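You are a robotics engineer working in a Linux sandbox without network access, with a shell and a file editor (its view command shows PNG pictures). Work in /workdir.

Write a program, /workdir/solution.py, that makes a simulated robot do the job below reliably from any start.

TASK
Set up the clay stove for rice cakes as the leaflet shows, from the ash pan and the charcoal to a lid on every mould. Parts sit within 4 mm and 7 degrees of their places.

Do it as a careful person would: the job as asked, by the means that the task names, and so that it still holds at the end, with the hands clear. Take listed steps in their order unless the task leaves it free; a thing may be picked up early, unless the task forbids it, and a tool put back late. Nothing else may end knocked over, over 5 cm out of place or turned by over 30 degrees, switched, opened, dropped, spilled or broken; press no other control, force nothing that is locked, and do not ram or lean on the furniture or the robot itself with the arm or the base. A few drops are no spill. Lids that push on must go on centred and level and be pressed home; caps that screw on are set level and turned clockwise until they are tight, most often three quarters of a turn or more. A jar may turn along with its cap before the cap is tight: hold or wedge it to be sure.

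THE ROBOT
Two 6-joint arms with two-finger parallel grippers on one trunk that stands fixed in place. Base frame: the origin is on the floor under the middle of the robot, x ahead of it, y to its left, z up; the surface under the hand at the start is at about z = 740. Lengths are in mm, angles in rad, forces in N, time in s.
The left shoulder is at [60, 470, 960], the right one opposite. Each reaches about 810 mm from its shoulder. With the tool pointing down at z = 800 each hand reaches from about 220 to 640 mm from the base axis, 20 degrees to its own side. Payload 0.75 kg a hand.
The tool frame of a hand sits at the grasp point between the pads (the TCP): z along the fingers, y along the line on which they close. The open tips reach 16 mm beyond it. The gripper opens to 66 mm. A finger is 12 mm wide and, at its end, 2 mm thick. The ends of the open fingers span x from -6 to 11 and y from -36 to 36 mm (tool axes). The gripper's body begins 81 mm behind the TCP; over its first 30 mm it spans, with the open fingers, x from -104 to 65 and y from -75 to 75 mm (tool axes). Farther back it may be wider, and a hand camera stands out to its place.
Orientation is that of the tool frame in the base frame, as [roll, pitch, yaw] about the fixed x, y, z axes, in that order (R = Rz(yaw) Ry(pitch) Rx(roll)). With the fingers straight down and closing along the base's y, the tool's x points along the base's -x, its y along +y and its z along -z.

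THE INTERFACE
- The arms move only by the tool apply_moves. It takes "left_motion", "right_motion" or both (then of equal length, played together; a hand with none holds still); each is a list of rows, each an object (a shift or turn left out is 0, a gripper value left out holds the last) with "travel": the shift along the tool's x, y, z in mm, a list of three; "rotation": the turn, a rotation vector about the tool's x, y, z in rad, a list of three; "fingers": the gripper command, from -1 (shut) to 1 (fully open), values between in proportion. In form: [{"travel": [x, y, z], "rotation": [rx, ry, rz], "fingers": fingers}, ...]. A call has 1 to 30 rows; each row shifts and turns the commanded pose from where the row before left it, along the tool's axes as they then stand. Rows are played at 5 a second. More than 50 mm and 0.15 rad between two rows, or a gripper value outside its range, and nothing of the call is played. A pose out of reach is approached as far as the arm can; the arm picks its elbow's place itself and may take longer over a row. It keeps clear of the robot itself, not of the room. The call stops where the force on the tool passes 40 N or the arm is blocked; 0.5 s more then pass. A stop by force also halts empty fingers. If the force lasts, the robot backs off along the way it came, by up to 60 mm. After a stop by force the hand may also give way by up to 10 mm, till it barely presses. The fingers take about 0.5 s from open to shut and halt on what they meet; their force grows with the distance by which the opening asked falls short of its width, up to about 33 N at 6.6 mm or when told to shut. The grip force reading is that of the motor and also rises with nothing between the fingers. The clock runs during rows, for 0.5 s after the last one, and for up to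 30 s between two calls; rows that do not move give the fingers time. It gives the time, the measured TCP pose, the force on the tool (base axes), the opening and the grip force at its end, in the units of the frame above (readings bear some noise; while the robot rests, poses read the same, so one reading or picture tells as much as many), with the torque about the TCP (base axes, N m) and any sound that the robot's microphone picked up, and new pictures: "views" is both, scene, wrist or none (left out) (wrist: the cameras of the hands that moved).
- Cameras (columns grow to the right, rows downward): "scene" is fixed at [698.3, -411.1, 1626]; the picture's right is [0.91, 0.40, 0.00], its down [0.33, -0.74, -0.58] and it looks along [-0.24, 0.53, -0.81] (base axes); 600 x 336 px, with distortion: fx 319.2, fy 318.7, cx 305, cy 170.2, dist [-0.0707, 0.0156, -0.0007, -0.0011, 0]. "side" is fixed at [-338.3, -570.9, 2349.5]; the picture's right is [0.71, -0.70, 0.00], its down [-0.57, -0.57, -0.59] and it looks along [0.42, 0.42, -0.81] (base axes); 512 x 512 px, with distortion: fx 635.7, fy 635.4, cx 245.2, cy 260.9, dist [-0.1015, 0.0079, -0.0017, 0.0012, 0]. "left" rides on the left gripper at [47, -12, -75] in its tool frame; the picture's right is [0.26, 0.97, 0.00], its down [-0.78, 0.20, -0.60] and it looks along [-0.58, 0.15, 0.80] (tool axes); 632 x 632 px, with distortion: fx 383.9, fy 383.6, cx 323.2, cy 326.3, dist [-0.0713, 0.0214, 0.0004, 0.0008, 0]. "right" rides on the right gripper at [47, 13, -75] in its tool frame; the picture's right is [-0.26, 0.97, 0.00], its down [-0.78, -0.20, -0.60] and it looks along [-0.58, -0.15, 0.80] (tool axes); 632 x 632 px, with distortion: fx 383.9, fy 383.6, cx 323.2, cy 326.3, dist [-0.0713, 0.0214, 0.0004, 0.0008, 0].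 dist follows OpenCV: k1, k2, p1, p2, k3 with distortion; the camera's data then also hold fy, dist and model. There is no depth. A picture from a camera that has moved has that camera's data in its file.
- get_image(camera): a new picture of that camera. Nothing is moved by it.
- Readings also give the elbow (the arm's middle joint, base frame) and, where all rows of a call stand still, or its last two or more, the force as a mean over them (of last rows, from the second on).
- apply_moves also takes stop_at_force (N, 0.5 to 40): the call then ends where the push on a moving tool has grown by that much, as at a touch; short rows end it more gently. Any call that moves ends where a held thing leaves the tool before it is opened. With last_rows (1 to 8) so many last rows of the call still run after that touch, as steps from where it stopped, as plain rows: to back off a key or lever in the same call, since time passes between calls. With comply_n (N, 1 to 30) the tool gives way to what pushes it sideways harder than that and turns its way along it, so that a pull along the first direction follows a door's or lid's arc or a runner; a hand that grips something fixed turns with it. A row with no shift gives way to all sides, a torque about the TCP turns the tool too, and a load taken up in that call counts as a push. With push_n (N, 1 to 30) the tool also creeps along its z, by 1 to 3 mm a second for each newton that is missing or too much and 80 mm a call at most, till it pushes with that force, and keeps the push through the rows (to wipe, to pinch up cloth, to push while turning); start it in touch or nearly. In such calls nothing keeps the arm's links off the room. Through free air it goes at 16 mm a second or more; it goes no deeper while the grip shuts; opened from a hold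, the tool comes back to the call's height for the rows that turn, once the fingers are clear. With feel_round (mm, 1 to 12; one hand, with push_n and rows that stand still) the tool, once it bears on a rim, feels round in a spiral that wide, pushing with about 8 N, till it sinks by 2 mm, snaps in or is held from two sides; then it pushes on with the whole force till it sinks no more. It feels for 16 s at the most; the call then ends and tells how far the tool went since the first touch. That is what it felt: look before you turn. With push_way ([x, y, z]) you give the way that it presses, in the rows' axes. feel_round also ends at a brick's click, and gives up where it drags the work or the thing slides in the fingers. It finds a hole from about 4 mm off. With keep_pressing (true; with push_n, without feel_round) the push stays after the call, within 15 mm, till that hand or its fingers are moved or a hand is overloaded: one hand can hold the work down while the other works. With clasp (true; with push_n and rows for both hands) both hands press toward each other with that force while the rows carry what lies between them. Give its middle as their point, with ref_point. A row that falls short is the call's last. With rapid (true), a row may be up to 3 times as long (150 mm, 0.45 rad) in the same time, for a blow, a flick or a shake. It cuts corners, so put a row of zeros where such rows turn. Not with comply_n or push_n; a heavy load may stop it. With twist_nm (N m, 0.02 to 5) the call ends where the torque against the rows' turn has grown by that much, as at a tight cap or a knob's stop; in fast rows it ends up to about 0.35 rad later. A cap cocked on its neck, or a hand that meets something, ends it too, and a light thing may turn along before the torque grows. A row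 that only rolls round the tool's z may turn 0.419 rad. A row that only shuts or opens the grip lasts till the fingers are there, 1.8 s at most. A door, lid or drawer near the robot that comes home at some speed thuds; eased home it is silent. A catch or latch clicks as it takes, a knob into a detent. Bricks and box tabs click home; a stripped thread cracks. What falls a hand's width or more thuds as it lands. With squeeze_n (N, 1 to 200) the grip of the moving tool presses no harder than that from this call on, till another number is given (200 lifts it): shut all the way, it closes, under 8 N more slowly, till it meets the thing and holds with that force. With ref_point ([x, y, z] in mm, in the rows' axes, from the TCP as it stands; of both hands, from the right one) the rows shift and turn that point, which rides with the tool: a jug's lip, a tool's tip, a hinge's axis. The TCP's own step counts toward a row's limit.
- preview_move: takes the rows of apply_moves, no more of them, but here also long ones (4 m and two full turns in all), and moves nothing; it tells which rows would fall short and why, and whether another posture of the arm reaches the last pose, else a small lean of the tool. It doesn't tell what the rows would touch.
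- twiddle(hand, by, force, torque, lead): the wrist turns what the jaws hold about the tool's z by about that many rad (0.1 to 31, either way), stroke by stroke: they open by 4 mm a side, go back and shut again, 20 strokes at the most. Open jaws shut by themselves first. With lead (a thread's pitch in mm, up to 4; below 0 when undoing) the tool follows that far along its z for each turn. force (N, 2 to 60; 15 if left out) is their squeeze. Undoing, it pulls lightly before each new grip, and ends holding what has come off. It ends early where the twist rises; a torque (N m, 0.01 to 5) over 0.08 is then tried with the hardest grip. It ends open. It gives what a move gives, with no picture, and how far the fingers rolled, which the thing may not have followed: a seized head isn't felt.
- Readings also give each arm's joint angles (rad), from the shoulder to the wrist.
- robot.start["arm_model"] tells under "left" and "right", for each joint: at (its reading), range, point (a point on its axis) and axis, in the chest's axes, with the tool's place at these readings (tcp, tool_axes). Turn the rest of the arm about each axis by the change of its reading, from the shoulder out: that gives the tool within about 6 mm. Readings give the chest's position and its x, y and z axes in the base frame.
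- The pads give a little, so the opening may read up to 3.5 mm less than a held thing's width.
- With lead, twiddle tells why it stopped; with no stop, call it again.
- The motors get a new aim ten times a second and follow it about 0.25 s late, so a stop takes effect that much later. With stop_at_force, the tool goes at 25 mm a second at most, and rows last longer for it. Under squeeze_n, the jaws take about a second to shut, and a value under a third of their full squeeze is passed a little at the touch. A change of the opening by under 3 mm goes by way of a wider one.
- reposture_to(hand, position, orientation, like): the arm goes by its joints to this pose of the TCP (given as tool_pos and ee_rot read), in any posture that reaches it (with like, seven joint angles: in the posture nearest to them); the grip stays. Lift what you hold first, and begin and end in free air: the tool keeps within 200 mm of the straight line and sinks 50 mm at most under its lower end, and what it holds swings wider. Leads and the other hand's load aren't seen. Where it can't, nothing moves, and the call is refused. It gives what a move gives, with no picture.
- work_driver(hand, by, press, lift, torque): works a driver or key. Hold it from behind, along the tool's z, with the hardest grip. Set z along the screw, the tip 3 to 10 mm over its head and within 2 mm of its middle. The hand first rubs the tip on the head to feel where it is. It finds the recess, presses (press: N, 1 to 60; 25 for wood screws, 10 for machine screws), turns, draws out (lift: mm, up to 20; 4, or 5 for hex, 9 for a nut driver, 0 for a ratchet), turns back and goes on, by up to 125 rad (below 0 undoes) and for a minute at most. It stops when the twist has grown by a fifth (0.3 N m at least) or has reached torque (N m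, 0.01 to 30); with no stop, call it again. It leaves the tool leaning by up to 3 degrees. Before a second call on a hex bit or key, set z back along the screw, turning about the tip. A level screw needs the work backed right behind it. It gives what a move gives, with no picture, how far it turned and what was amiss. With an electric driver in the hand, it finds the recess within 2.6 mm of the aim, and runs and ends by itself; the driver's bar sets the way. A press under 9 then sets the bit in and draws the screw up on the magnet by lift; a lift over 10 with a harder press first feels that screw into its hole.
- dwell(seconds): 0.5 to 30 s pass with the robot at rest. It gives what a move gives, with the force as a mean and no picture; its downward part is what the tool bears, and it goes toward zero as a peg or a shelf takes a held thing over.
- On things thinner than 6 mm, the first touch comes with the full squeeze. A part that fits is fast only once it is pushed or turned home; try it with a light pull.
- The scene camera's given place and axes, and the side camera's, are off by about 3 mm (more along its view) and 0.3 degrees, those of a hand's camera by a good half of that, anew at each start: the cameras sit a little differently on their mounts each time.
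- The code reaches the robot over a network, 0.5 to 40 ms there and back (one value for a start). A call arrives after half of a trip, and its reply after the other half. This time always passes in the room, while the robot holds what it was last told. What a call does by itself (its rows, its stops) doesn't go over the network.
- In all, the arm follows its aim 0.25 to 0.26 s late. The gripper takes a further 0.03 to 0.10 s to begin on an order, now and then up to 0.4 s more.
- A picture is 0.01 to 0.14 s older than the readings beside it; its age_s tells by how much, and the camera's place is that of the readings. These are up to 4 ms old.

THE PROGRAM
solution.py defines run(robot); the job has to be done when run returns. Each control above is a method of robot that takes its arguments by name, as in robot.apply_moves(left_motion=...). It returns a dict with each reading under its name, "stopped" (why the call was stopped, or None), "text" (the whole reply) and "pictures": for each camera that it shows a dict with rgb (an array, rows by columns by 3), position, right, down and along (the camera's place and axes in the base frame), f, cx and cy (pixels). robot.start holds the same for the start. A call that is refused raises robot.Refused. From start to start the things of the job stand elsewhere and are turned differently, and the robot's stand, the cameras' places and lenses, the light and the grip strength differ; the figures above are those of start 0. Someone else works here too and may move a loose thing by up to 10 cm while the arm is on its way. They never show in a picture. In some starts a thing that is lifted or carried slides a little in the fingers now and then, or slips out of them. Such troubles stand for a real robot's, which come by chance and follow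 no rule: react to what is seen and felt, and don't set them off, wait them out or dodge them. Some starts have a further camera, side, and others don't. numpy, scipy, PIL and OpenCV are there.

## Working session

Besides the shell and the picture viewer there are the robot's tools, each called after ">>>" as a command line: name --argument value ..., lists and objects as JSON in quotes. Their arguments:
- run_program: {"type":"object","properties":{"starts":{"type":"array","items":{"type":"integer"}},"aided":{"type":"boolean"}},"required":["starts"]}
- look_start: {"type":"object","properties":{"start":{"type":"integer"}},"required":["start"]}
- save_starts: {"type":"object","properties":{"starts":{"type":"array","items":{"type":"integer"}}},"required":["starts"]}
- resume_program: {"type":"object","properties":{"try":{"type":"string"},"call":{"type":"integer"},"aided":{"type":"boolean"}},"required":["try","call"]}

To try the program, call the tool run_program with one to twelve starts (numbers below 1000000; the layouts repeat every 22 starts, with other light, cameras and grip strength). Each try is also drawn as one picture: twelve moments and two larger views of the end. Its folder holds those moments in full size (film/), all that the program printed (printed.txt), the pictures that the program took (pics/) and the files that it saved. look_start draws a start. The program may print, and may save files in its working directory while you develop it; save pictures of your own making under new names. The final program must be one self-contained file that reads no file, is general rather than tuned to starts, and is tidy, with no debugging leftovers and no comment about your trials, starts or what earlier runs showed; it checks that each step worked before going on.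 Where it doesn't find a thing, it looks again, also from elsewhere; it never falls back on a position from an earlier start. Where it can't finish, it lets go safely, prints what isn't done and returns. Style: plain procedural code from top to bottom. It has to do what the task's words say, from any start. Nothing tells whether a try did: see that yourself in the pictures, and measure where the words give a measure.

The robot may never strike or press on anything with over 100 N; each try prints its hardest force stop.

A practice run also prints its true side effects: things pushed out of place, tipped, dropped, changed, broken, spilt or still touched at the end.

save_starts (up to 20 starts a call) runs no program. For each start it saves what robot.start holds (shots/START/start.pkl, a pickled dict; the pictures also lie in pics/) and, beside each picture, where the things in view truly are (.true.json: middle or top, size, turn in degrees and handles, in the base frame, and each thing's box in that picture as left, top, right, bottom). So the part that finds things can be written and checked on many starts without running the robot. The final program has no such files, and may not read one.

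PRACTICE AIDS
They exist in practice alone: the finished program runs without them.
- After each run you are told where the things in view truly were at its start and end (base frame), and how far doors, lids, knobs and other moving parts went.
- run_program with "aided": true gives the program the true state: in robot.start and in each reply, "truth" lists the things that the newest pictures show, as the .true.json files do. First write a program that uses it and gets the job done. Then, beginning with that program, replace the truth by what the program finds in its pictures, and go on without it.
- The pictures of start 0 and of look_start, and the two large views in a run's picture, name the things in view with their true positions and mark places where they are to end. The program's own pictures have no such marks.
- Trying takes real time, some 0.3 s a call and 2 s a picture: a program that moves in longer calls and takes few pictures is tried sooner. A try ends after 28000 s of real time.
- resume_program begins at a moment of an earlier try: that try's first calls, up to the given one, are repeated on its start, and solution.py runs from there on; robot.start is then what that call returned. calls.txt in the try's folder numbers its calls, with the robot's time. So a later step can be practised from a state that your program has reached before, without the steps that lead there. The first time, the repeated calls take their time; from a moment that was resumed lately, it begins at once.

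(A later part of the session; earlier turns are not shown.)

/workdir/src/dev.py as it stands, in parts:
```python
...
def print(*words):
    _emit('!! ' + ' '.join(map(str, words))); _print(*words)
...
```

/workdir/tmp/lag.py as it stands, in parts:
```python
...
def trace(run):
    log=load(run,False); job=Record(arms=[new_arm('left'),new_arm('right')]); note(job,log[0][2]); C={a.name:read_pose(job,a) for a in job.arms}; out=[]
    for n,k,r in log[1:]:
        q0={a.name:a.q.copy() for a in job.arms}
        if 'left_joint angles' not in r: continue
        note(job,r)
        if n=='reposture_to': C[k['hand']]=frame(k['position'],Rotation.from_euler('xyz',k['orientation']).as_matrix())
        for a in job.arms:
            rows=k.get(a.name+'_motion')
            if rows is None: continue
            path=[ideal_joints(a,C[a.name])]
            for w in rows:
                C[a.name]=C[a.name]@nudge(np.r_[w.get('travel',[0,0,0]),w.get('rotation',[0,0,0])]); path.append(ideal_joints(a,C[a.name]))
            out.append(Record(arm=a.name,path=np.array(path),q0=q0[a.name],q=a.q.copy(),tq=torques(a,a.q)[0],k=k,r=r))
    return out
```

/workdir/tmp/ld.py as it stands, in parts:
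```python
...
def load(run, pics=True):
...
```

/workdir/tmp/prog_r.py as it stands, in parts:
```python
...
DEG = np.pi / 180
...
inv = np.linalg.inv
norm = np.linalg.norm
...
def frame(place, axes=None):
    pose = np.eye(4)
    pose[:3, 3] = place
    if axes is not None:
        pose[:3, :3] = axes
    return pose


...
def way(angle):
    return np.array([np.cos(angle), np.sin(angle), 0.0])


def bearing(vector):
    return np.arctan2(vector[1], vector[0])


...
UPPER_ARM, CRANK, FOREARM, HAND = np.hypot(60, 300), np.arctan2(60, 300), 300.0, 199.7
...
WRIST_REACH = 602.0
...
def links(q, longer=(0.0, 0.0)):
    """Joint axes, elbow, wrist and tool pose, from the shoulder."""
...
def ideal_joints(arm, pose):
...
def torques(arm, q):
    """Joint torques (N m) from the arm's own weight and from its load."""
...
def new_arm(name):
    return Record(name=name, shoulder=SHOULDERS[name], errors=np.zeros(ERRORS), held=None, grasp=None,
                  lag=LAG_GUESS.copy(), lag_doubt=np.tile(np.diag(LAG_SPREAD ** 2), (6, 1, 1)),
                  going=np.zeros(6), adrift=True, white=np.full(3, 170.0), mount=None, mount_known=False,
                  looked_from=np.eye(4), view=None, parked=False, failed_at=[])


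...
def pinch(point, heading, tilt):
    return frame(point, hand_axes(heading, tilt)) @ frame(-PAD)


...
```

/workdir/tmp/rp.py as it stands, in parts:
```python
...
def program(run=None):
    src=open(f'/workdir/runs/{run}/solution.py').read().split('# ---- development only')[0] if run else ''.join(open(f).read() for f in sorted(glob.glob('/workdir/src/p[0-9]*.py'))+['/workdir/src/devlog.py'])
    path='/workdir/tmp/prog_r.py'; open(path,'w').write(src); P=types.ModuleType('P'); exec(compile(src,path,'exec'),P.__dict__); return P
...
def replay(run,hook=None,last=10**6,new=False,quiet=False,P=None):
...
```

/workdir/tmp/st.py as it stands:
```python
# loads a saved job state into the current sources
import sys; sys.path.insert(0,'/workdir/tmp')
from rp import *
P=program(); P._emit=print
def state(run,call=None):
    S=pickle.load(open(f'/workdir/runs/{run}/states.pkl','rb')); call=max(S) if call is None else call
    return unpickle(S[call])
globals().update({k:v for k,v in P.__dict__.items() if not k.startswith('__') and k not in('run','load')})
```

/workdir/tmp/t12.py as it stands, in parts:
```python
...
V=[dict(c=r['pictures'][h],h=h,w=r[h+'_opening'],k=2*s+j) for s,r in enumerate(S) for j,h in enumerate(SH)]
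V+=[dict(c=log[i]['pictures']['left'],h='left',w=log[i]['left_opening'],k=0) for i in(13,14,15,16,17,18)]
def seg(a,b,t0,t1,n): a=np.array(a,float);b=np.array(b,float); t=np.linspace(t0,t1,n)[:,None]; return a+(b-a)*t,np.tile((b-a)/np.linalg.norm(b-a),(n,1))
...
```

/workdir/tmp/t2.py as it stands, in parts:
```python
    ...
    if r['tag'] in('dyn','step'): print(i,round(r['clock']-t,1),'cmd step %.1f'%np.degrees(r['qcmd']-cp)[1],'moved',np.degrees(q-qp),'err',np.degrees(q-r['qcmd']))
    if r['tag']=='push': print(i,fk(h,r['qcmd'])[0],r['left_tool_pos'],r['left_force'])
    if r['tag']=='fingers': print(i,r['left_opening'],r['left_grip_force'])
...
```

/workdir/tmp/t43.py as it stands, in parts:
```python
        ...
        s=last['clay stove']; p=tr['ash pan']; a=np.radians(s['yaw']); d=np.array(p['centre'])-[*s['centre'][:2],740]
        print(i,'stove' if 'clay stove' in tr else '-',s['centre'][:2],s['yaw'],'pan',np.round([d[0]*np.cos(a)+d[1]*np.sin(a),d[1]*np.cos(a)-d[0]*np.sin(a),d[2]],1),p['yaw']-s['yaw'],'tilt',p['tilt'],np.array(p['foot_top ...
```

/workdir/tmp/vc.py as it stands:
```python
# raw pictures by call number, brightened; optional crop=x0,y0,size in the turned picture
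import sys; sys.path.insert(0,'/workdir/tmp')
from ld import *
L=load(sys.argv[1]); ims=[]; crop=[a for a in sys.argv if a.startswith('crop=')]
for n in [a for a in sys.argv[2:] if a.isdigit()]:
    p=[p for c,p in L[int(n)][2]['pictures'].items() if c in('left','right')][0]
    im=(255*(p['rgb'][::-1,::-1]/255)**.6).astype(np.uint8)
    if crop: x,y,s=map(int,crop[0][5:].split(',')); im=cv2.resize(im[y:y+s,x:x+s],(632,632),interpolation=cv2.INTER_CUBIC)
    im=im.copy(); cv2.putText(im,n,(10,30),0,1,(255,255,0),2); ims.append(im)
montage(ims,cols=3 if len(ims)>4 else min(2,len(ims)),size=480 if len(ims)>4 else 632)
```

View /workdir/tmp/m.png

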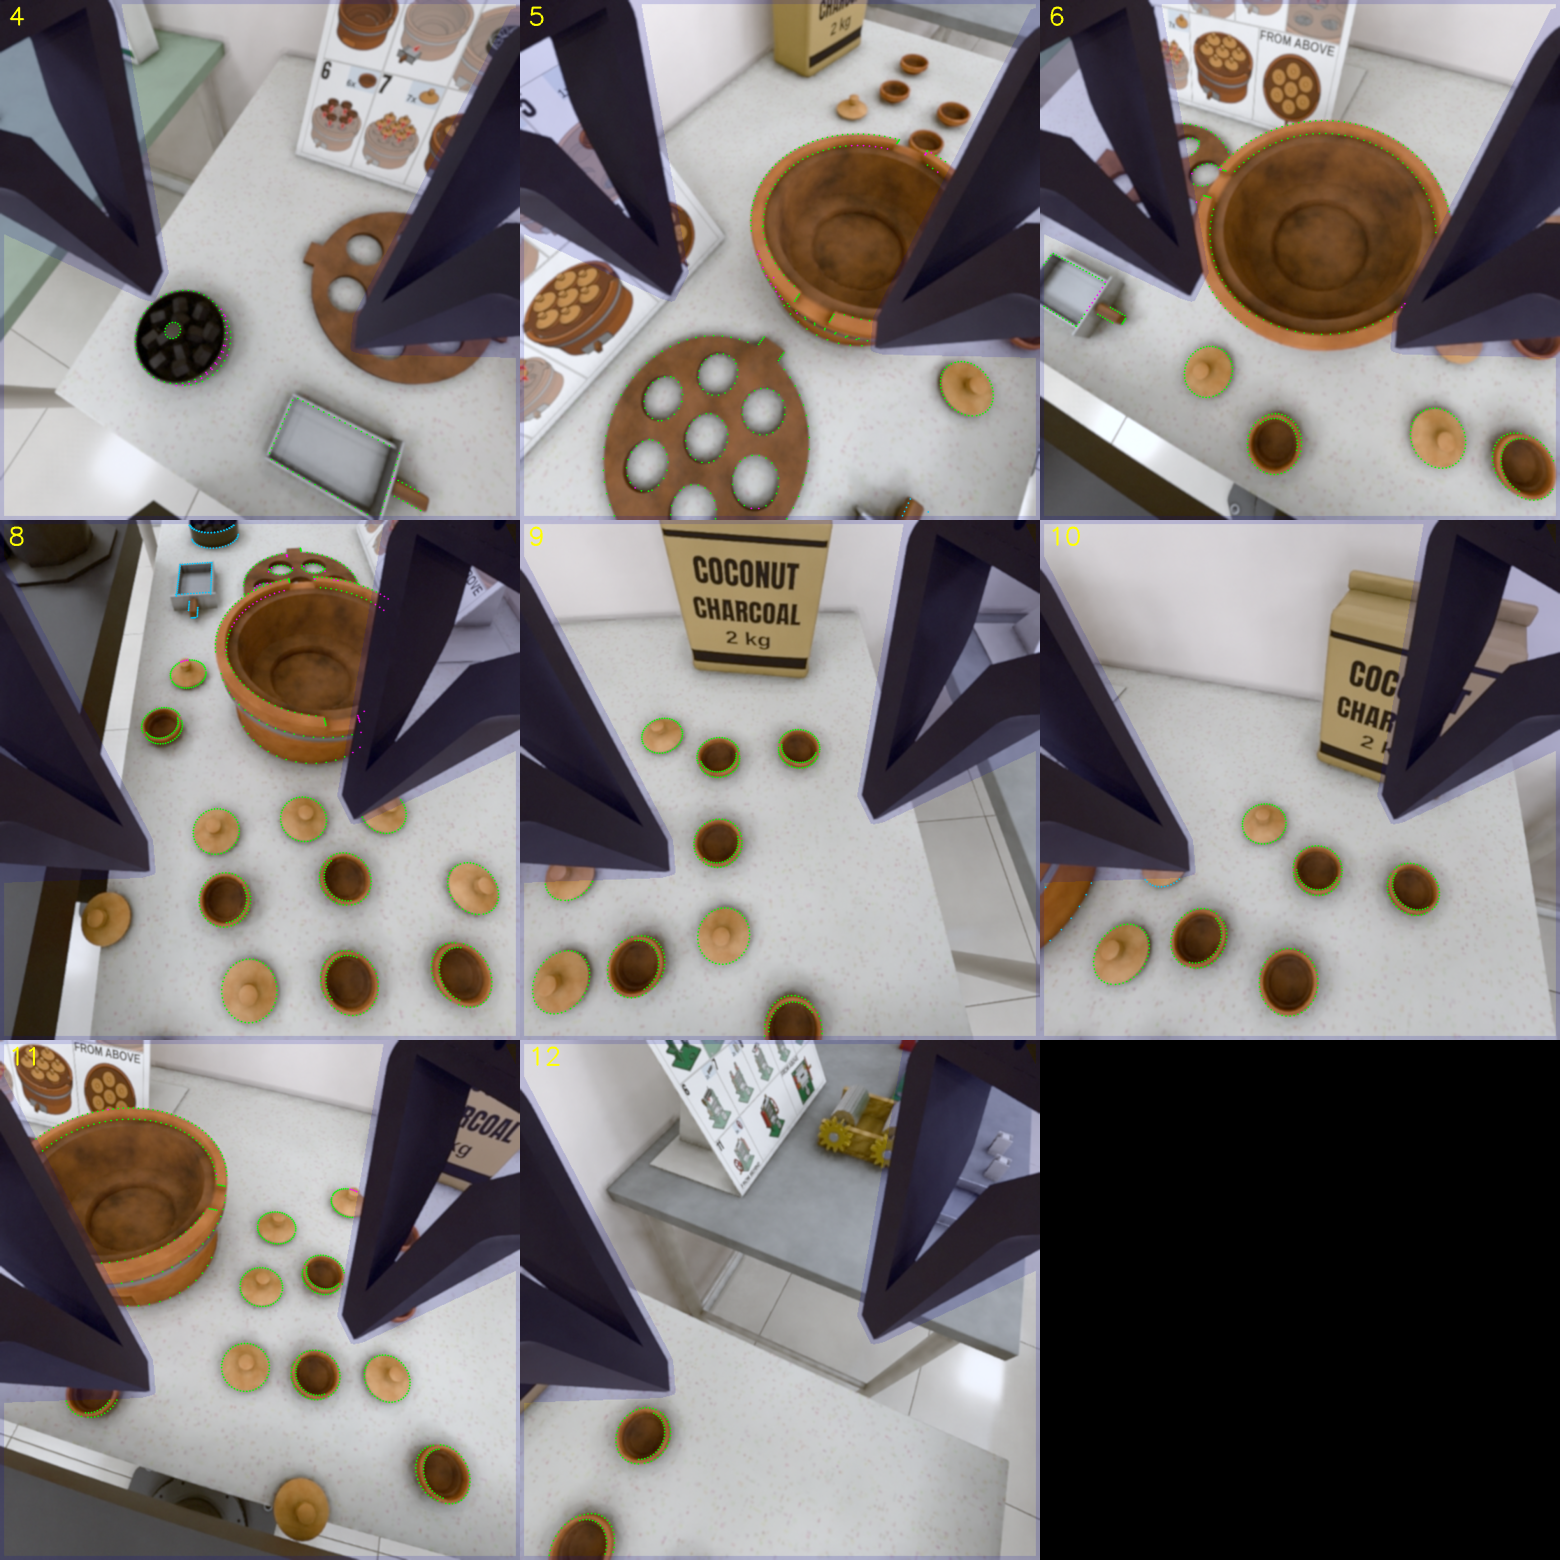

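```bash
cd /workdir; python - <<'E'
import sys; sys.path.insert(0,'/workdir/tmp')
from ld import *
np.set_printoptions(suppress=True,linewidth=200,precision=2)
L=load('015_start5',False)
for i in range(78,len(L)):
    n,kw,r=L[i]
    rows=kw.get('left_motion')
    print(i,n,len(rows) if rows else '',r['clock'],r['left_tool_pos'],r['left_ee_rot'],r['left_force'],r['left_joint angles'],r['left_opening'],r['stopped'] and r['stopped'][:30], r['text'][:150].replace('\n','|') if r['stopped'] else '')
    if rows and i>82: print('    ',[np.round(x.get('travel',[0]*3)).tolist() for x in rows[:4]])
    if r.get('truth'): print('      ',[(t['name'],t['centre'],t['tilt']) for t in r['truth'] if 'plate' in t['name']])
E
python tmp/vc.py 015_start5 78 82
```

```text
78 apply_moves 14 168.3 [548.3, 746.0, 909.4] [-3.112, 0.012, -2.662] [-15.7, -9.5, -2.2] [-0.525, 0.815, 0.0, 0.801, 0.031, 1.515, -0.047] 66.0 None 
       [('mould plate', [562.0, 714.0, 745.0], 0)]
79 apply_moves 5 169.9 [549.0, 746.8, 779.9] [-3.108, 0.007, -2.653] [2.6, 1.8, 3.3] [-0.527, 0.956, 0.0, 0.97, 0.035, 1.21, -0.051] 34.9 None 
       [('mould plate', [562.0, 714.0, 745.0], 0)]
80 apply_moves 3 171.0 [548.8, 746.6, 758.2] [-3.108, 0.007, -2.651] [1.9, 0.9, 3.6] [-0.527, 0.995, 0.0, 0.972, 0.035, 1.169, -0.051] 34.9 None 
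       [('mould plate', [562.0, 714.0, 745.0], 0)]
81 apply_moves 1 171.9 [548.8, 746.4, 757.7] [-3.107, 0.007, -2.647] [-6.4, -4.2, 4.5] [-0.527, 0.995, 0.0, 0.972, 0.038, 1.169, -0.047] 19.4 None 
       [('mould plate', [562.0, 714.0, 745.0], 0)]
82 apply_moves 5 173.4 [542.6, 744.0, 769.7] [-3.108, -0.037, -2.648] [26.1, 15.7, -21.6] [-0.529, 0.983, 0.0, 0.955, 0.033, 1.243, -0.045] 19.3 None 
       [('mould plate', [555.0, 711.0, 757.0], 2)]
83 apply_moves 17 174.4 [541.9, 743.8, 770.0] [-3.108, -0.042, -2.647] [-1.6, -1.3, -1.8] [-0.527, 0.983, 0.0, 0.955, 0.033, 1.248, -0.045] 19.3 stopped in row 2 (left hand):  clock: 174.4|left_tool_pos: [541.9, 743.8, 770.0]|left_ee_rot: [-3.108, -0.042, -2.647]|left_force: [-1.6, -1.3, -1.8]|left_wrist_torque: [0.03, 0.24,
     [[7.0, -0.0, 1.0], [1.0, -2.0, -37.0], [2.0, -2.0, -41.0], [1.0, -2.0, -37.0]]
       [('mould plate', [554.0, 710.0, 757.0], 2)]
84 apply_moves 5 175.9 [537.1, 741.4, 775.1] [-3.109, -0.075, -2.65] [4.3, 2.5, -3.0] [-0.527, 0.981, 0.0, 0.939, 0.031, 1.297, -0.045] 19.3 stopped in row 5 (left hand):  clock: 175.9|left_tool_pos: [537.1, 741.4, 775.1]|left_ee_rot: [-3.109, -0.075, -2.65]|left_force: [4.3, 2.5, -3.0]|left_wrist_torque: [0.03, 0.27, 0.
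     [[-8.0, -1.0, -31.0], [-8.0, -1.0, -31.0], [0.0, -1.0, -15.0], [0.0, -1.0, -15.0]]
       [('mould plate', [549.0, 708.0, 763.0], 4)]
85 reposture_to  176.7 [536.3, 740.7, 775.1] [-3.107, -0.08, -2.65] [0.8, -0.9, -10.6] [-0.527, 0.981, 0.0, 0.941, 0.031, 1.302, -0.045] 19.3 None 
       [('mould plate', [548.0, 707.0, 763.0], 4)]
86 apply_moves 20 178.4 [525.8, 734.1, 776.8] [-3.108, -0.143, -2.629] [-5.6, -2.7, -3.2] [-0.527, 0.979, 0.0, 0.944, 0.033, 1.363, -0.021] 19.3 stopped in row 4 (left hand):  clock: 178.4|left_tool_pos: [525.8, 734.1, 776.8]|left_ee_rot: [-3.108, -0.143, -2.629]|left_force: [-5.6, -2.7, -3.2]|left_wrist_torque: [0.14, 0.03,
     [[-1.0, -1.0, -35.0], [2.0, -1.0, -18.0], [4.0, 0.0, 4.0], [3.0, -3.0, 0.0]]
       [('mould plate', [537.0, 701.0, 765.0], 8)]
```

View /workdir/runs/015_start5/film.png

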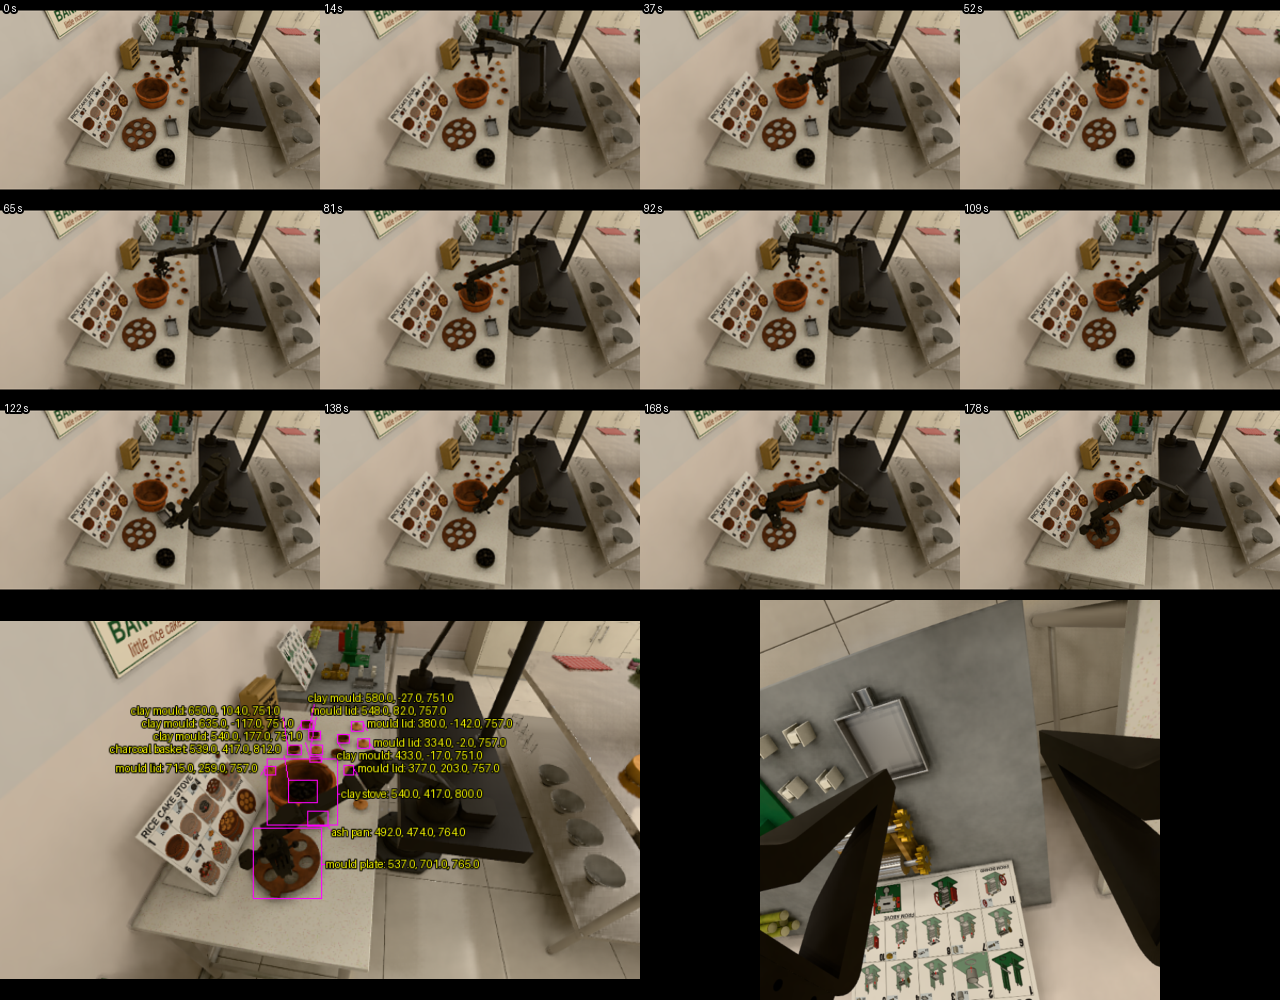

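```bash
cd /workdir; cat > tmp/t52.py <<'E'
from st import *
import sys
run=sys.argv[1]; lo,hi=map(int,sys.argv[2:4])
def hook(P,i,job,v): pass
Pp=program(run); oplay=Pp.play; rec=[]
def play(job,arm,commands,**k):
    try: return oplay(job,arm,commands,**k)
    finally:
        i=job.robot.i
        if lo<=i<=hi and i<len(job.robot.log):
            r=job.reply; axes,elbow,wrist,t=Pp.links(arm.q); piv=np.array([np.zeros(3),np.zeros(3),elbow,wrist,wrist,wrist])
            F=np.array(r[arm.name+'_force']); T=np.array(r[arm.name+'_wrist_torque'])
            tau=[a@(np.cross((t[:3,3]-p)/1000,F)+T) for a,p in zip(axes,piv)]
            own,load=Pp.torques(arm,arm.q)
            print(i,arm.name[0],arm.held.kind if arm.held else '-','q',np.round(arm.q[1:3]/DEG,1),'cmd-q',np.round((commands[-1]-arm.q)/DEG,1),'tau',np.round(tau,1)[:5],'own',np.round(own[1:3],1),'load',np.round(load[1:3],1),'|F|',round(norm(F)), 'STOP' if r['stopped'] else '')
            rec.append(arm)
Pp.play=play
replay(run,None,hi+3,P=Pp,quiet=True)
print(np.round(rec[-1].lag/DEG,2))
E
python tmp/t52.py 015_start5 62 86; python tmp/t52.py 015_start3 108 121; python tmp/t52.py 015_start4 283 296
```

```text
62 l pan q [ 27.2 120.6] cmd-q [-0.7 -0.1 -0.5 -1.1 -0.4  0.2] tau [ 1.4 -1.9  2.9  0.9  1.5] own [5.7 1.9] load [0.6 0.3] |F| 17 
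64 l - q [ 20. 122.] cmd-q [ 0.3 -2.2  0.3 -0.4  0.5  0.1] tau [ 0.2  1.  -1.9 -0.4 -1.4] own [5.3 2.2] load [0. 0.] |F| 10 
65 l - q [ 12.4 122. ] cmd-q [ 0.1 -2.1 -0.4 -0.3  0.3 -0. ] tau [-0.1  2.1  0.7  0.2 -0.7] own [4.9 2.5] load [0. 0.] |F| 7 
66 l - q [32.2 74.5] cmd-q [ 0.1 -0.3 -0.6 -0.2  0.2  0. ] tau [-0.1  1.   4.  -0.   2.5] own [7.4 3.3] load [0. 0.] |F| 14 
67 l - q [38.5 78.9] cmd-q [ 0.1 -0.7  0.7 -0.1 -0.7  0. ] tau [-0.5 -1.2 -1.  -0.2 -0.1] own [7.6 3. ] load [0. 0.] |F| 3 
68 l - q [40.2 80.2] cmd-q [ 0.1 -0.6  0.5 -0.1 -0.6 -0.1] tau [-0.4 -2.1 -1.8 -0.2 -0.3] own [7.7 2.9] load [0. 0.] |F| 5 
70 l basket q [37.5 78.1] cmd-q [ 0.1 -3.7 -0.2 -0.2 -0.3  0. ] tau [ 0.2  4.6  2.2  0.1 -0.4] own [7.6 3.1] load [1.  0.5] |F| 10 
71 l basket q [31.8 78.9] cmd-q [-0.1 -1.2  0.5 -0.2 -0.6 -0. ] tau [ 0.2 -0.3 -0.5  0.  -0.1] own [7.3 3.2] load [1.  0.5] |F| 2 
72 l basket q [32.1 83.1] cmd-q [-0.1 -0.9  0.  -0.1 -0.2 -0.2] tau [ 0.1 -0.2 -0.9  0.1 -0.4] own [7.2 3.1] load [0.9 0.5] |F| 3 
73 l basket q [32.6 83.6] cmd-q [-0.1 -0.8  0.1 -0.1 -0.2 -0.4] tau [-0.3 -0.7 -0.7 -0.2 -0.1] own [7.3 3.1] load [0.9 0.5] |F| 2 
74 l basket q [33.1 84. ] cmd-q [-0.1 -0.8  0.  -0.2 -0.2 -0.1] tau [ 0.3 -0.2  1.4 -0.   1. ] own [7.3 3. ] load [0.9 0.5] |F| 6 
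76 l - q [31.4 83.2] cmd-q [-0.1 -2.9 -0.4 -0.1 -0.  -0.1] tau [ 0.3  2.9  1.6  0.2 -0.2] own [7.2 3.1] load [0. 0.] |F| 7 
77 l - q [26.  75.5] cmd-q [-0.1 -2.8 -0.5  0.   0.2 -0.2] tau [ 0.5  2.3  1.2  0.3 -0.4] own [7.  3.3] load [0. 0.] |F| 5 
78 l - q [46.7 45.9] cmd-q [ 0.2 -0.5 -0.7 -0.2  0.4  0. ] tau [-0.3  2.   4.4 -0.1  3.5] own [8.5 3.4] load [0. 0.] |F| 18 
79 l - q [54.8 55.6] cmd-q [ 0.  -0.6  0.5 -0.3 -0.4 -0.1] tau [ 0.2 -2.1 -1.6  0.1 -0.4] own [8.7 3.2] load [0. 0.] |F| 5 
80 l - q [57.  55.7] cmd-q [ 0.  -0.7  0.5 -0.3 -0.5 -0.1] tau [-0.1 -2.1 -1.4 -0.  -0.1] own [8.8 3.1] load [0. 0.] |F| 4 
82 l plate q [56.3 54.7] cmd-q [-0.1 -7.4 -0.3 -0.4 -0.3  0.2] tau [ 0.4  6.3 -3.3  0.2 -6.1] own [8.7 3.2] load [2.7 1.3] |F| 37 
83 l plate q [56.3 54.7] cmd-q [-31.9 -27.3  19.2  -1.    4.2  13.3] tau [-0.2  1.6  1.3  0.1  0.6] own [8.7 3.1] load [2.7 1.3] |F| 3 STOP
the left arm was stopped: stopped in row 2 (left hand): the force on the tool passed its limit at 40 N (the readings are from after the stop); the commanded pose is now the measured one
84 l plate q [56.2 53.8] cmd-q [ 0.1 -8.7 -1.7 -0.2  2.8 -0. ] tau [ 0.   0.9 -0.5  0.2 -0.8] own [8.7 3.1] load [2.7 1.3] |F| 6 STOP
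86 l plate q [56.1 54.1] cmd-q [ -2.  -16.9  25.4  -1.  -20.6 -93.8] tau [0.3 2.8 2.6 0.2 1.1] own [8.7 3.1] load [2.6 1.2] |F| 7 STOP
    ~~~~^^^^^^^^^^^^^^^^^^^^^^^^^^^^^^^^^^^^^^^^^^^^
  File "/workdir/tmp/prog_r.py", line 1150, in move
    raise Trouble(f'the {arm.name} arm was stopped: {job.reply["stopped"] or "out of reach"}')
P.Trouble: the left arm was stopped: stopped in row 4 (left hand): the force on the tool passed its limit at 40 N (the readings are from after the stop); the commanded pose is now the measured one

[[ 0.    0.13  0.    0.    0.  ]
 [-0.72  0.44 -0.16  0.13 -0.62]
 [ 0.1   0.15 -0.02  0.07 -0.04]
 [-0.19  0.06 -0.05 -0.   -0.47]
 [-0.28  0.13 -0.03  0.01 -1.73]
 [-0.09  0.16 -0.   -0.   -0.04]]
108 l - q [29.1 86.4] cmd-q [-0.1 -2.5 -0.9 -0.1  0.6 -0.1] tau [-0.3  2.6  1.5 -0.1 -0.2] own [7.  3.1] load [0. 0.] |F| 6 
109 l - q [23.3 78.7] cmd-q [-0.1 -2.2 -1.1 -0.1  0.7 -0.1] tau [-0.2  1.6  0.4 -0.1 -0.7] own [6.8 3.3] load [0. 0.] |F| 5 
110 l - q [25.9 82.4] cmd-q [ 0.2 -0.5  0.4 -0.1 -0.4 -0.3] tau [-0.3 -1.  -0.7 -0.2 -0. ] own [6.9 3.2] load [0. 0.] |F| 3 
111 l - q [37.3 89.8] cmd-q [-0.  -0.5  0.3 -0.  -0.2 -0.3] tau [-0.7 -2.3 -2.  -0.1 -0.4] own [7.2 2.7] load [0. 0.] |F| 5 
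112 l - q [39.8 90.3] cmd-q [-0.3 -0.4 -0.   0.4  0.1 -0.6] tau [-0.4 -1.7 -1.2 -0.2 -0.1] own [7.3 2.6] load [0. 0.] |F| 4 
114 l plate q [36.2 88.6] cmd-q [-0.2 -3.8 -0.5 -0.1  0.  -0.2] tau [-0.1  5.3  2.5  0.3 -0.4] own [7.2 2.8] load [2.3 1.2] |F| 12 
115 l plate q [31.7 71.4] cmd-q [-0.2 -0.7 -0.5 -0.   0.2 -0.2] tau [ 0.5  0.7  0.2  0.4 -0.2] own [7.4 3.3] load [2.3 1.3] |F| 2 
116 l plate q [33.7 73.8] cmd-q [-0.1 -0.7 -0.4 -0.1  0.3 -0. ] tau [ 0.2  0.8  0.3  0.  -0.1] own [7.5 3.2] load [2.3 1.2] |F| 2 
117 l plate q [33.8 73.8] cmd-q [ 0.2 -0.7 -1.1 -0.1  0.7  0.1] tau [-0.5  2.9  4.1 -0.2  1.6] own [7.5 3.2] load [2.3 1.2] |F| 12 
118 l plate q [33.9 73.7] cmd-q [ 0.2 -0.7 -1.2 -0.1  0.8  0.1] tau [0.1 2.9 3.6 0.  1.3] own [7.5 3.2] load [2.3 1.2] |F| 10 
119 l plate q [35.  74.1] cmd-q [ 0.2 -1.1  0.  -0.2 -0.2  0.2] tau [-0.1  0.6 -0.1 -0.1 -0.3] own [7.5 3.2] load [2.3 1.2] |F| 2 
120 l plate q [34.9 74.9] cmd-q [ 0.1 -0.9 -0.1 -0.2 -0.2  0.4] tau [ 0.1 -4.5 -4.   0.  -0.8] own [7.5 3.2] load [2.3 1.2] |F| 11 
[[ 0.06  0.15  0.    0.    0.  ]
 [-0.26  0.34 -0.19  0.13 -0.29]
 [-0.18  0.44 -0.11  0.03 -0.23]
 [-0.1   0.01 -0.1   0.   -1.29]
 [ 0.18  0.34  0.04 -0.01 -1.43]
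 [-0.04  0.18  0.   -0.   -0.  ]]
283 l - q [33.7 62.3] cmd-q [-0.1 -2.6 -1.2 -0.   0.3 -0.1] tau [0.3 2.9 1.9 0.1 0.1] own [7.6 3.4] load [0. 0.] |F| 6 
284 l - q [17.9 94.8] cmd-q [-0.1 -2.2  0.1  0.1 -0.2 -0.8] tau [-0.3 -0.2 -3.8 -0.2 -2.4] own [6.1 3.1] load [0. 0.] |F| 13 
285 l - q [ 31.6 101.3] cmd-q [-0.1 -0.5  0.4  0.2 -0.3 -0.5] tau [-0.1 -2.  -2.   0.  -0.5] own [6.6 2.5] load [0. 0.] |F| 5 
286 l - q [ 34.3 101.6] cmd-q [-0.1 -0.5  0.5  0.2 -0.4 -0.5] tau [ 0.2 -2.1 -2.2  0.1 -0.6] own [6.7 2.4] load [0. 0.] |F| 5 
288 l plate q [ 29.3 100.5] cmd-q [-0.1 -3.4 -0.7 -0.   0.3 -0. ] tau [ 0.1  4.   1.1  0.2 -0.7] own [6.5 2.6] load [2.2 1.2] |F| 11 
289 l plate q [31.3 71.5] cmd-q [-0.1 -0.5 -1.1 -0.1  0.2 -0.1] tau [ 0.4  0.7  0.   0.2 -0.1] own [7.4 3.3] load [2.5 1.5] |F| 2 
290 l plate q [33.7 73.3] cmd-q [ 0.1 -0.6 -0.7 -0.2  0.1 -0.2] tau [-0.3  0.5 -0.3  0.1 -0.3] own [7.5 3.3] load [2.5 1.4] |F| 3 
291 l plate q [33.9 73.4] cmd-q [ 0.3 -0.7 -0.7 -0.3  0.2 -0.2] tau [-0.2  1.2  0.9  0.2  0.3] own [7.5 3.3] load [2.5 1.4] |F| 2 
292 l plate q [33.9 73.5] cmd-q [ 0.3 -0.7 -0.8 -0.2  0.5 -0.2] tau [-0.5  1.1  0.5  0.1 -0.1] own [7.5 3.2] load [2.5 1.4] |F| 3 
293 l plate q [34.8 73.9] cmd-q [ 0.  -0.8 -0.2 -0.2 -0.1 -0.2] tau [-0.4 -0.1 -0.8  0.1 -0.4] own [7.6 3.2] load [2.5 1.4] |F| 4 
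294 l plate q [34.6 74.6] cmd-q [-0.2 -3.6 -0.7  0.   0.2 -0.2] tau [ 0.3  2.4 -3.2  0.3 -3.4] own [7.5 3.2] load [2.5 1.4] |F| 20 
295 l plate q [34.5 75.2] cmd-q [ 0.1 -0.3 -0.9  0.   0.4  0.2] tau [ 0.6 -1.1 -1.4  0.1 -0.5] own [7.5 3.2] load [2.5 1.4] |F| 4 
[[ 0.03  0.19  0.    0.    0.  ]
 [-1.59 -0.29  0.01  0.22 -0.32]
 [-0.42  0.64 -0.05  0.02 -0.55]
 [-0.16  0.27  0.01  0.    1.06]
 [ 0.45  0.32  0.15 -0.03 -0.51]
 [-0.1   0.27  0.    0.    0.05]]
```

```bash
cd /workdir; cat > tmp/t53.py <<'E'
from st import *
import json,glob
arm=new_arm('left'); arm.held=Record(mass=0.6)
def strain(xy,z,tilt):
    out=np.r_[xy,z]-arm.shoulder; h=bearing(out); u=way(h)
    best=99
    pose=pinch(np.r_[xy,z]-u*20,h,tilt*DEG); arm.grasp=inv(pose)@frame(np.r_[xy,z])
    if norm(pose[:3,3]-pose[:3,2]*HAND-arm.shoulder)>WRIST_REACH: return 99
    q=ideal_joints(arm,pose); own,load=torques(arm,q); return round(own[1]+load[1],1)
for s in range(22):
    T={}
    for f in glob.glob(f'shots/{s}/pics/*.true.json'):
        d=json.load(open(f)); d=d if isinstance(d,list) else d.get('things',d)
        for t in d: T[t['name']]=np.array(t['centre'][:2])
    p,st=T['mould plate'],T['clay stove']
    print(s,'plate',p,round(norm(p-[60,470])),[float(strain(p,760,t)) for t in (0,16,28,40)],'stove',st,round(norm(st-[60,470])),[float(strain(st,890,t)) for t in (0,16,28,40)], 'basket',T['charcoal basket'],'pan',T['ash pan'])
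E
python tmp/t53.py
```

```text
0 plate [491. 609.] 453 [9.4, 8.8, 8.3, 8.1] stove [486. 277.] 468 [9.3, 8.5, 7.9, 7.5] basket [261. 692.] pan [273. 493.]
1 plate [494. 368.] 446 [9.3, 8.6, 8.2, 7.9] stove [467.  16.] 610 [99.0, 11.8, 11.3, 10.8] basket [269. 510.] pan [272. 227.]
2 plate [516. 522.] 459 [9.6, 8.9, 8.5, 8.2] stove [492. 214.] 502 [10.1, 9.3, 8.7, 8.3] basket [299. 718.] pan [280. 388.]
3 plate [483. 667.] 467 [9.7, 9.0, 8.6, 8.4] stove [484. 375.] 435 [8.5, 7.7, 7.1, 6.7] basket [279. 886.] pan [293. 634.]
4 plate [496. 447.] 437 [9.1, 8.4, 8.0, 7.8] stove [473. 170.] 510 [10.3, 9.5, 8.9, 8.5] basket [327. 664.] pan [292. 444.]
5 plate [562. 714.] 558 [11.7, 11.0, 10.5, 10.2] stove [537. 385.] 485 [9.7, 8.9, 8.3, 7.9] basket [366. 860.] pan [359. 624.]
6 plate [480. 598.] 439 [9.1, 8.5, 8.1, 7.8] stove [457. 249.] 454 [9.0, 8.2, 7.6, 7.2] basket [274. 726.] pan [260. 439.]
7 plate [472. 689.] 467 [9.7, 9.0, 8.6, 8.4] stove [499. 285.] 476 [9.5, 8.7, 8.1, 7.7] basket [279. 810.] pan [260. 596.]
8 plate [486. 700.] 484 [10.1, 9.4, 9.0, 8.7] stove [467. 349.] 425 [8.3, 7.4, 6.9, 6.5] basket [252. 721.] pan [261. 509.]
9 plate [485. 600.] 444 [9.3, 8.6, 8.2, 7.9] stove [490. 314.] 457 [9.1, 8.2, 7.7, 7.3] basket [294. 822.] pan [294. 614.]
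10 plate [488. 611.] 451 [9.4, 8.7, 8.3, 8.0] stove [492. 320.] 457 [9.1, 8.2, 7.7, 7.3] basket [289. 733.] pan [277. 556.]
11 plate [498. 471.] 438 [9.1, 8.4, 8.0, 7.8] stove [466. 166.] 507 [10.2, 9.4, 8.9, 8.4] basket [281. 624.] pan [270. 444.]
12 plate [430. 594.] 390 [8.1, 7.4, 7.0, 6.9] stove [476. 307.] 447 [8.8, 8.0, 7.4, 7.0] basket [337. 806.] pan [281. 325.]
13 plate [481. 597.] 440 [9.2, 8.5, 8.1, 7.8] stove [468. 268.] 455 [9.0, 8.2, 7.6, 7.2] basket [267. 712.] pan [289. 505.]
14 plate [506. 622.] 471 [9.8, 9.1, 8.7, 8.4] stove [455. 295.] 432 [8.5, 7.6, 7.1, 6.6] basket [281. 783.] pan [290. 570.]
15 plate [502. 583.] 456 [9.5, 8.8, 8.4, 8.1] stove [487. 246.] 482 [9.7, 8.8, 8.3, 7.8] basket [288. 706.] pan [286. 442.]
16 plate [487. 577.] 440 [9.2, 8.5, 8.1, 7.8] stove [441. 281.] 425 [8.3, 7.5, 6.9, 6.5] basket [284. 706.] pan [243. 478.]
17 plate [496. 688.] 487 [10.2, 9.5, 9.1, 8.8] stove [481. 348.] 438 [8.6, 7.8, 7.2, 6.8] basket [298. 726.] pan [272. 505.]
18 plate [532. 449.] 472 [9.9, 9.2, 8.8, 8.5] stove [554. 141.] 594 [12.3, 11.5, 10.9, 10.4] basket [383. 660.] pan [316. 418.]
19 plate [504. 542.] 450 [9.4, 8.7, 8.3, 8.0] stove [495. 219.] 502 [10.1, 9.3, 8.7, 8.3] basket [288. 648.] pan [317. 455.]
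20 plate [489. 546.] 436 [9.1, 8.4, 8.0, 7.7] stove [474. 229.] 479 [9.6, 8.7, 8.2, 7.8] basket [279. 622.] pan [259. 434.]
21 plate [480. 610.] 443 [9.2, 8.5, 8.1, 7.9] stove [436. 341.] 398 [7.6, 6.8, 6.2, 5.8] basket [308. 822.] pan [239. 452.]
```

```bash
cd /workdir; cat tmp/t34.py; cat tmp/fakeall.sh; cat tmp/fake.py 2>/dev/null | head -120; ls tmp/*.pkl; cat tmp/ed.py
```

```text
import sys; sys.path.insert(0,'/workdir/tmp')
from fakelib import *
def why(arm,pose,opening,rings):
    d=norm(pose[:3,3]-pose[:3,2]*HAND-arm.shoulder); q=ideal_joints(arm,pose); _,elbow,wrist,_=links(q)
    return np.array([WRIST_REACH-d if d>585 else 11, joint_room(q)*100, gaps(carried(pose,finger_points(opening)),rings).min(), gaps(carried(pose,HAND_BODY),rings).min(), gaps(np.linspace(wrist,elbow,8)[:6]+arm.shoulder-38*UP,rings).min(), carried(pose,HAND_BODY)[:,2].min()-TABLE])
for n in (2,6,7,9,10,12,15,20):
    job=fresh()
    for k,p,s in pickle.load(open(f'/workdir/tmp/stuck{n}.pkl','rb')): remember(job,k,p,np.ones(6),None,1).seated=s
    kind='mould' if n in(10,12,15) else 'lid'; t=[t for t in parts(job,kind) if not t.seated][0]; rings=rings_besides(job,t)
    print(n,kind,np.round(spot(t)[:2]),'stove',np.round(spot(stove_of(job))[:2]),[int(norm((spot(t)-a.shoulder)[:2])) for a in job.arms])
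    for arm in job.arms:
        res=[]
        for tilt in range(20,75,2):
            hold=pinch(HANDLING[kind].holds[0][0],0,tilt*DEG)
            for h in range(-90,91,3):
                w=why(arm,pick_pose(t,hold,h*DEG),HANDLING[kind].opening,rings); res.append(((w-[0,2,1,7,7,7]).min(),tilt,h,w))
        res.sort(key=lambda r:-r[0]); ok=[r for r in res if r[0]>0]
        if res[0][0]>-25: print('   ',arm.name,res[0][1:3],np.round(res[0][3]),'ok tilts',sorted({r[1] for r in ok}),'headings',sorted({r[2] for r in ok}))
#!/bin/sh
cd /workdir; python -c "import sys; sys.path.insert(0,'tmp'); import off"; echo ${@:-$(seq 0 21)} | OMP_NUM_THREADS=1 xargs -P 2 -n 1 python tmp/fake.py 2>&1 | stdbuf -oL cut -c1-250
import sys; sys.path.insert(0,'/workdir/tmp')
from fakelib import *
import fakelib, collections
SAID=[]
def say(*w):
    SAID.append(' '.join(map(str,w))); fakelib.JOB=JOBS[-1]
    pickle.dump([(t.kind,place(t),t.seated) for t in JOBS[-1].things],open(f'/workdir/tmp/stuck{n}.pkl','wb')); raise SystemError(SAID[-1]+' '+str([np.round(spot(t)[:2]).tolist() for t in JOBS[-1].things if not t.seated and t.kind in SAID[-1]]))
G['print']=say; JOBS=[]; su=G['set_up']; G['set_up']=lambda job:(JOBS.append(job),su(job))
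for n in [int(a) for a in sys.argv[1:] if a[0]!='-'] or range(22):
    LINES.clear(); SAID.clear(); R=fakelib.R=Fake(n); st=[w for w in R.W if w.kind=='stove'][0]; p0=st.pose.copy(); R.limits=[]
    try: run(R)
    except Trouble as e: SAID.append('END '+str(e))
    except SystemError as e: SAID[:]=[str(e)]
    except Exception: print(''.join(traceback.format_exc().splitlines(True)[-5:]))
    print(n,'t',int(R.clock),'cpu',int(time.process_time()-R.cpu),'moved',np.round((st.pose-p0)[:2,3]),'door',int(bearing(-st.pose[:3,1])/DEG),'in',sum(norm((w.pose-st.pose)[:2,3])<100 for w in R.W)-1,'drags',' '.join([l.split()[1][:-2] for l in LINES if l.startswith('drag')][:9]),'|',' '.join([l.split()[1]+l.split()[2][1:] for l in LINES if l.startswith('take')][:30]),dict(collections.Counter(SAID)) or '',R.limits[:1] or '',flush=True)
    pickle.dump(R.trail,open(f'/workdir/tmp/trail{n}.pkl','wb'))
tmp/M.pkl
tmp/panV.pkl
tmp/plate_views.pkl
tmp/resume.pkl
tmp/stoveV.pkl
tmp/stuck10.pkl
tmp/stuck12.pkl
tmp/stuck13.pkl
tmp/stuck15.pkl
tmp/stuck2.pkl
tmp/stuck20.pkl
tmp/stuck6.pkl
tmp/stuck7.pkl
tmp/stuck8.pkl
tmp/stuck9.pkl
tmp/trail0.pkl
tmp/trail1.pkl
tmp/trail10.pkl
tmp/trail11.pkl
tmp/trail12.pkl
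tmp/trail13.pkl
tmp/trail14.pkl
tmp/trail15.pkl
tmp/trail16.pkl
tmp/trail17.pkl
tmp/trail18.pkl
tmp/trail19.pkl
tmp/trail2.pkl
tmp/trail20.pkl
tmp/trail21.pkl
tmp/trail3.pkl
tmp/trail4.pkl
tmp/trail5.pkl
tmp/trail6.pkl
tmp/trail7.pkl
tmp/trail8.pkl
tmp/trail9.pkl
tmp/views_013_start0.pkl
tmp/views_014_start0.pkl
def sub(f,*pairs):
    f='/workdir/'+f; s=open(f).read()
    for a,b in zip(pairs[::2],pairs[1::2]):
        assert a in s,(f,a); s=s.replace(a,b)
    open(f,'w').write(s)
def between(f,a,b,new):
    f='/workdir/'+f; s=open(f).read(); i=s.index(a); j=s.index(b,i+1) if b else len(s); open(f,'w').write(s[:i]+new+s[j:])
```

```bash
cd /workdir; python - <<'E'
import sys; sys.path.insert(0,'/workdir/tmp')
from ld import *
np.set_printoptions(suppress=True,linewidth=200,precision=2)
for run,calls in (('015_start3',(60,63,70,73,81,84,91,94)),('015_start4',(235,238,249,252,260,263)),('015_start5',(61,62,65))):
    L=load(run,False)
    for i in calls:
        T={t['name']:t for t in L[i][2].get('truth',[])}
        if 'ash pan' in T and 'clay stove' in T:
            p,s=T['ash pan'],T['clay stove']; a=np.radians(s['yaw']); d=np.array(p['centre'])-s['centre']
            print(run,i,np.array([[np.cos(a),np.sin(a)],[-np.sin(a),np.cos(a)]])@d[:2],p['centre'][2],p['yaw']-s['yaw'],p['tilt'],s['centre'][:2],s['yaw'])
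E
grep -v hold runs/015_start5/dev.txt | head -30 | cut -c1-150
```

```text
015_start3 60 [  0.35 -73.76] 765.0 1.0 1 [511.0, 350.0] 164.0
015_start3 63 [  0.35 -73.76] 764.0 1.0 0 [511.0, 350.0] 164.0
015_start3 70 [  0.35 -73.76] 767.0 1.0 1 [511.0, 350.0] 164.0
015_start3 73 [  0.35 -73.76] 764.0 1.0 0 [511.0, 350.0] 164.0
015_start3 81 [  0.35 -73.76] 767.0 2.0 1 [511.0, 350.0] 164.0
015_start3 84 [  0.62 -74.72] 764.0 2.0 0 [511.0, 350.0] 164.0
015_start3 91 [  1.58 -74.45] 765.0 1.0 0 [511.0, 350.0] 164.0
015_start3 94 [  1.58 -74.45] 764.0 1.0 0 [511.0, 350.0] 164.0
015_start4 235 [ -0.51 -75.28] 765.0 0.0 1 [474.0, 174.0] -140.0
015_start4 238 [ -0.51 -75.28] 764.0 0.0 0 [474.0, 174.0] -140.0
015_start4 249 [  1.54 -74.4 ] 765.0 0.0 2 [475.0, 174.0] -140.0
015_start4 252 [  1.54 -74.4 ] 764.0 0.0 0 [475.0, 174.0] -140.0
015_start4 260 [  0.77 -73.75] 765.0 0.0 2 [475.0, 174.0] -140.0
015_start4 263 [  0.9  -75.16] 764.0 0.0 0 [475.0, 174.0] -140.0
015_start5 61 [  -0.66 -173.  ] 766.0 1.0 1 [540.0, 417.0] -139.0
015_start5 62 [ -1.92 -73.85] 765.0 0.0 1 [540.0, 417.0] -139.0
015_start5 65 [ -1.17 -74.51] 764.0 0.0 0 [540.0, 417.0] -139.0
17 door 3.141592653589793 0.79
17 turn wanted [ 66. -55.] now inf
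26 drag -30.0 turned -24.2 shift [ -8. -45.] from home [-36.  29.]
26 turn wanted [ 89. -25.] now inf
36 drag -28.0 turned -24.7 shift [ -2. -37.] from home [ 1. 35.]
36 turn wanted [59.  0.] now 79.0
37 take L t0 [] pan [353 630 740] S1.00 clock 96
47 turn wanted [29.  0.] now 49.0
48 rehearse L t26 [st68]
49 take L t28 [st92] pan [396 582 740] S0.89 clock 120
58   nose [125.6   2.2  -0.4]
59   nose [122.4   4.1  -0.9]
60   nose [118.9   2.4  -0.8]
61   in 0 0 [100.4  -0.6   1.5] [-5.7, -2.9, 3.2]
62   home [ 0.9 -0.6  0.5] [-13.2, 2.6, 11.0]
65   sits pan [-1.8 -2.4  0.8] lean 0.1 turn 0.0 L t28 [st86 pa88] S0.89
65   sits pan [-1.8 -2.4  0.8] lean 0.1 turn 0.0 L t28 [st86 pa88] S0.89
66 take L t1 [] basket [359 862 740] S0.81 clock 146
73   above [ 0.6 -0.1  1. ]
74   down [-0.3  0.3 -1.2]
77   sits basket [ 1.2 -0.7  0.1] lean 0.4 turn 0.0 L t1 [st98 ba98] S0.98
78 take L t0 [] plate [554 718 740] S0.92 clock 168
83 !! the left arm was stopped: stopped in row 2 (left hand): the force on the tool passed its limit at 40 N (the readings are from after the stop); t
```

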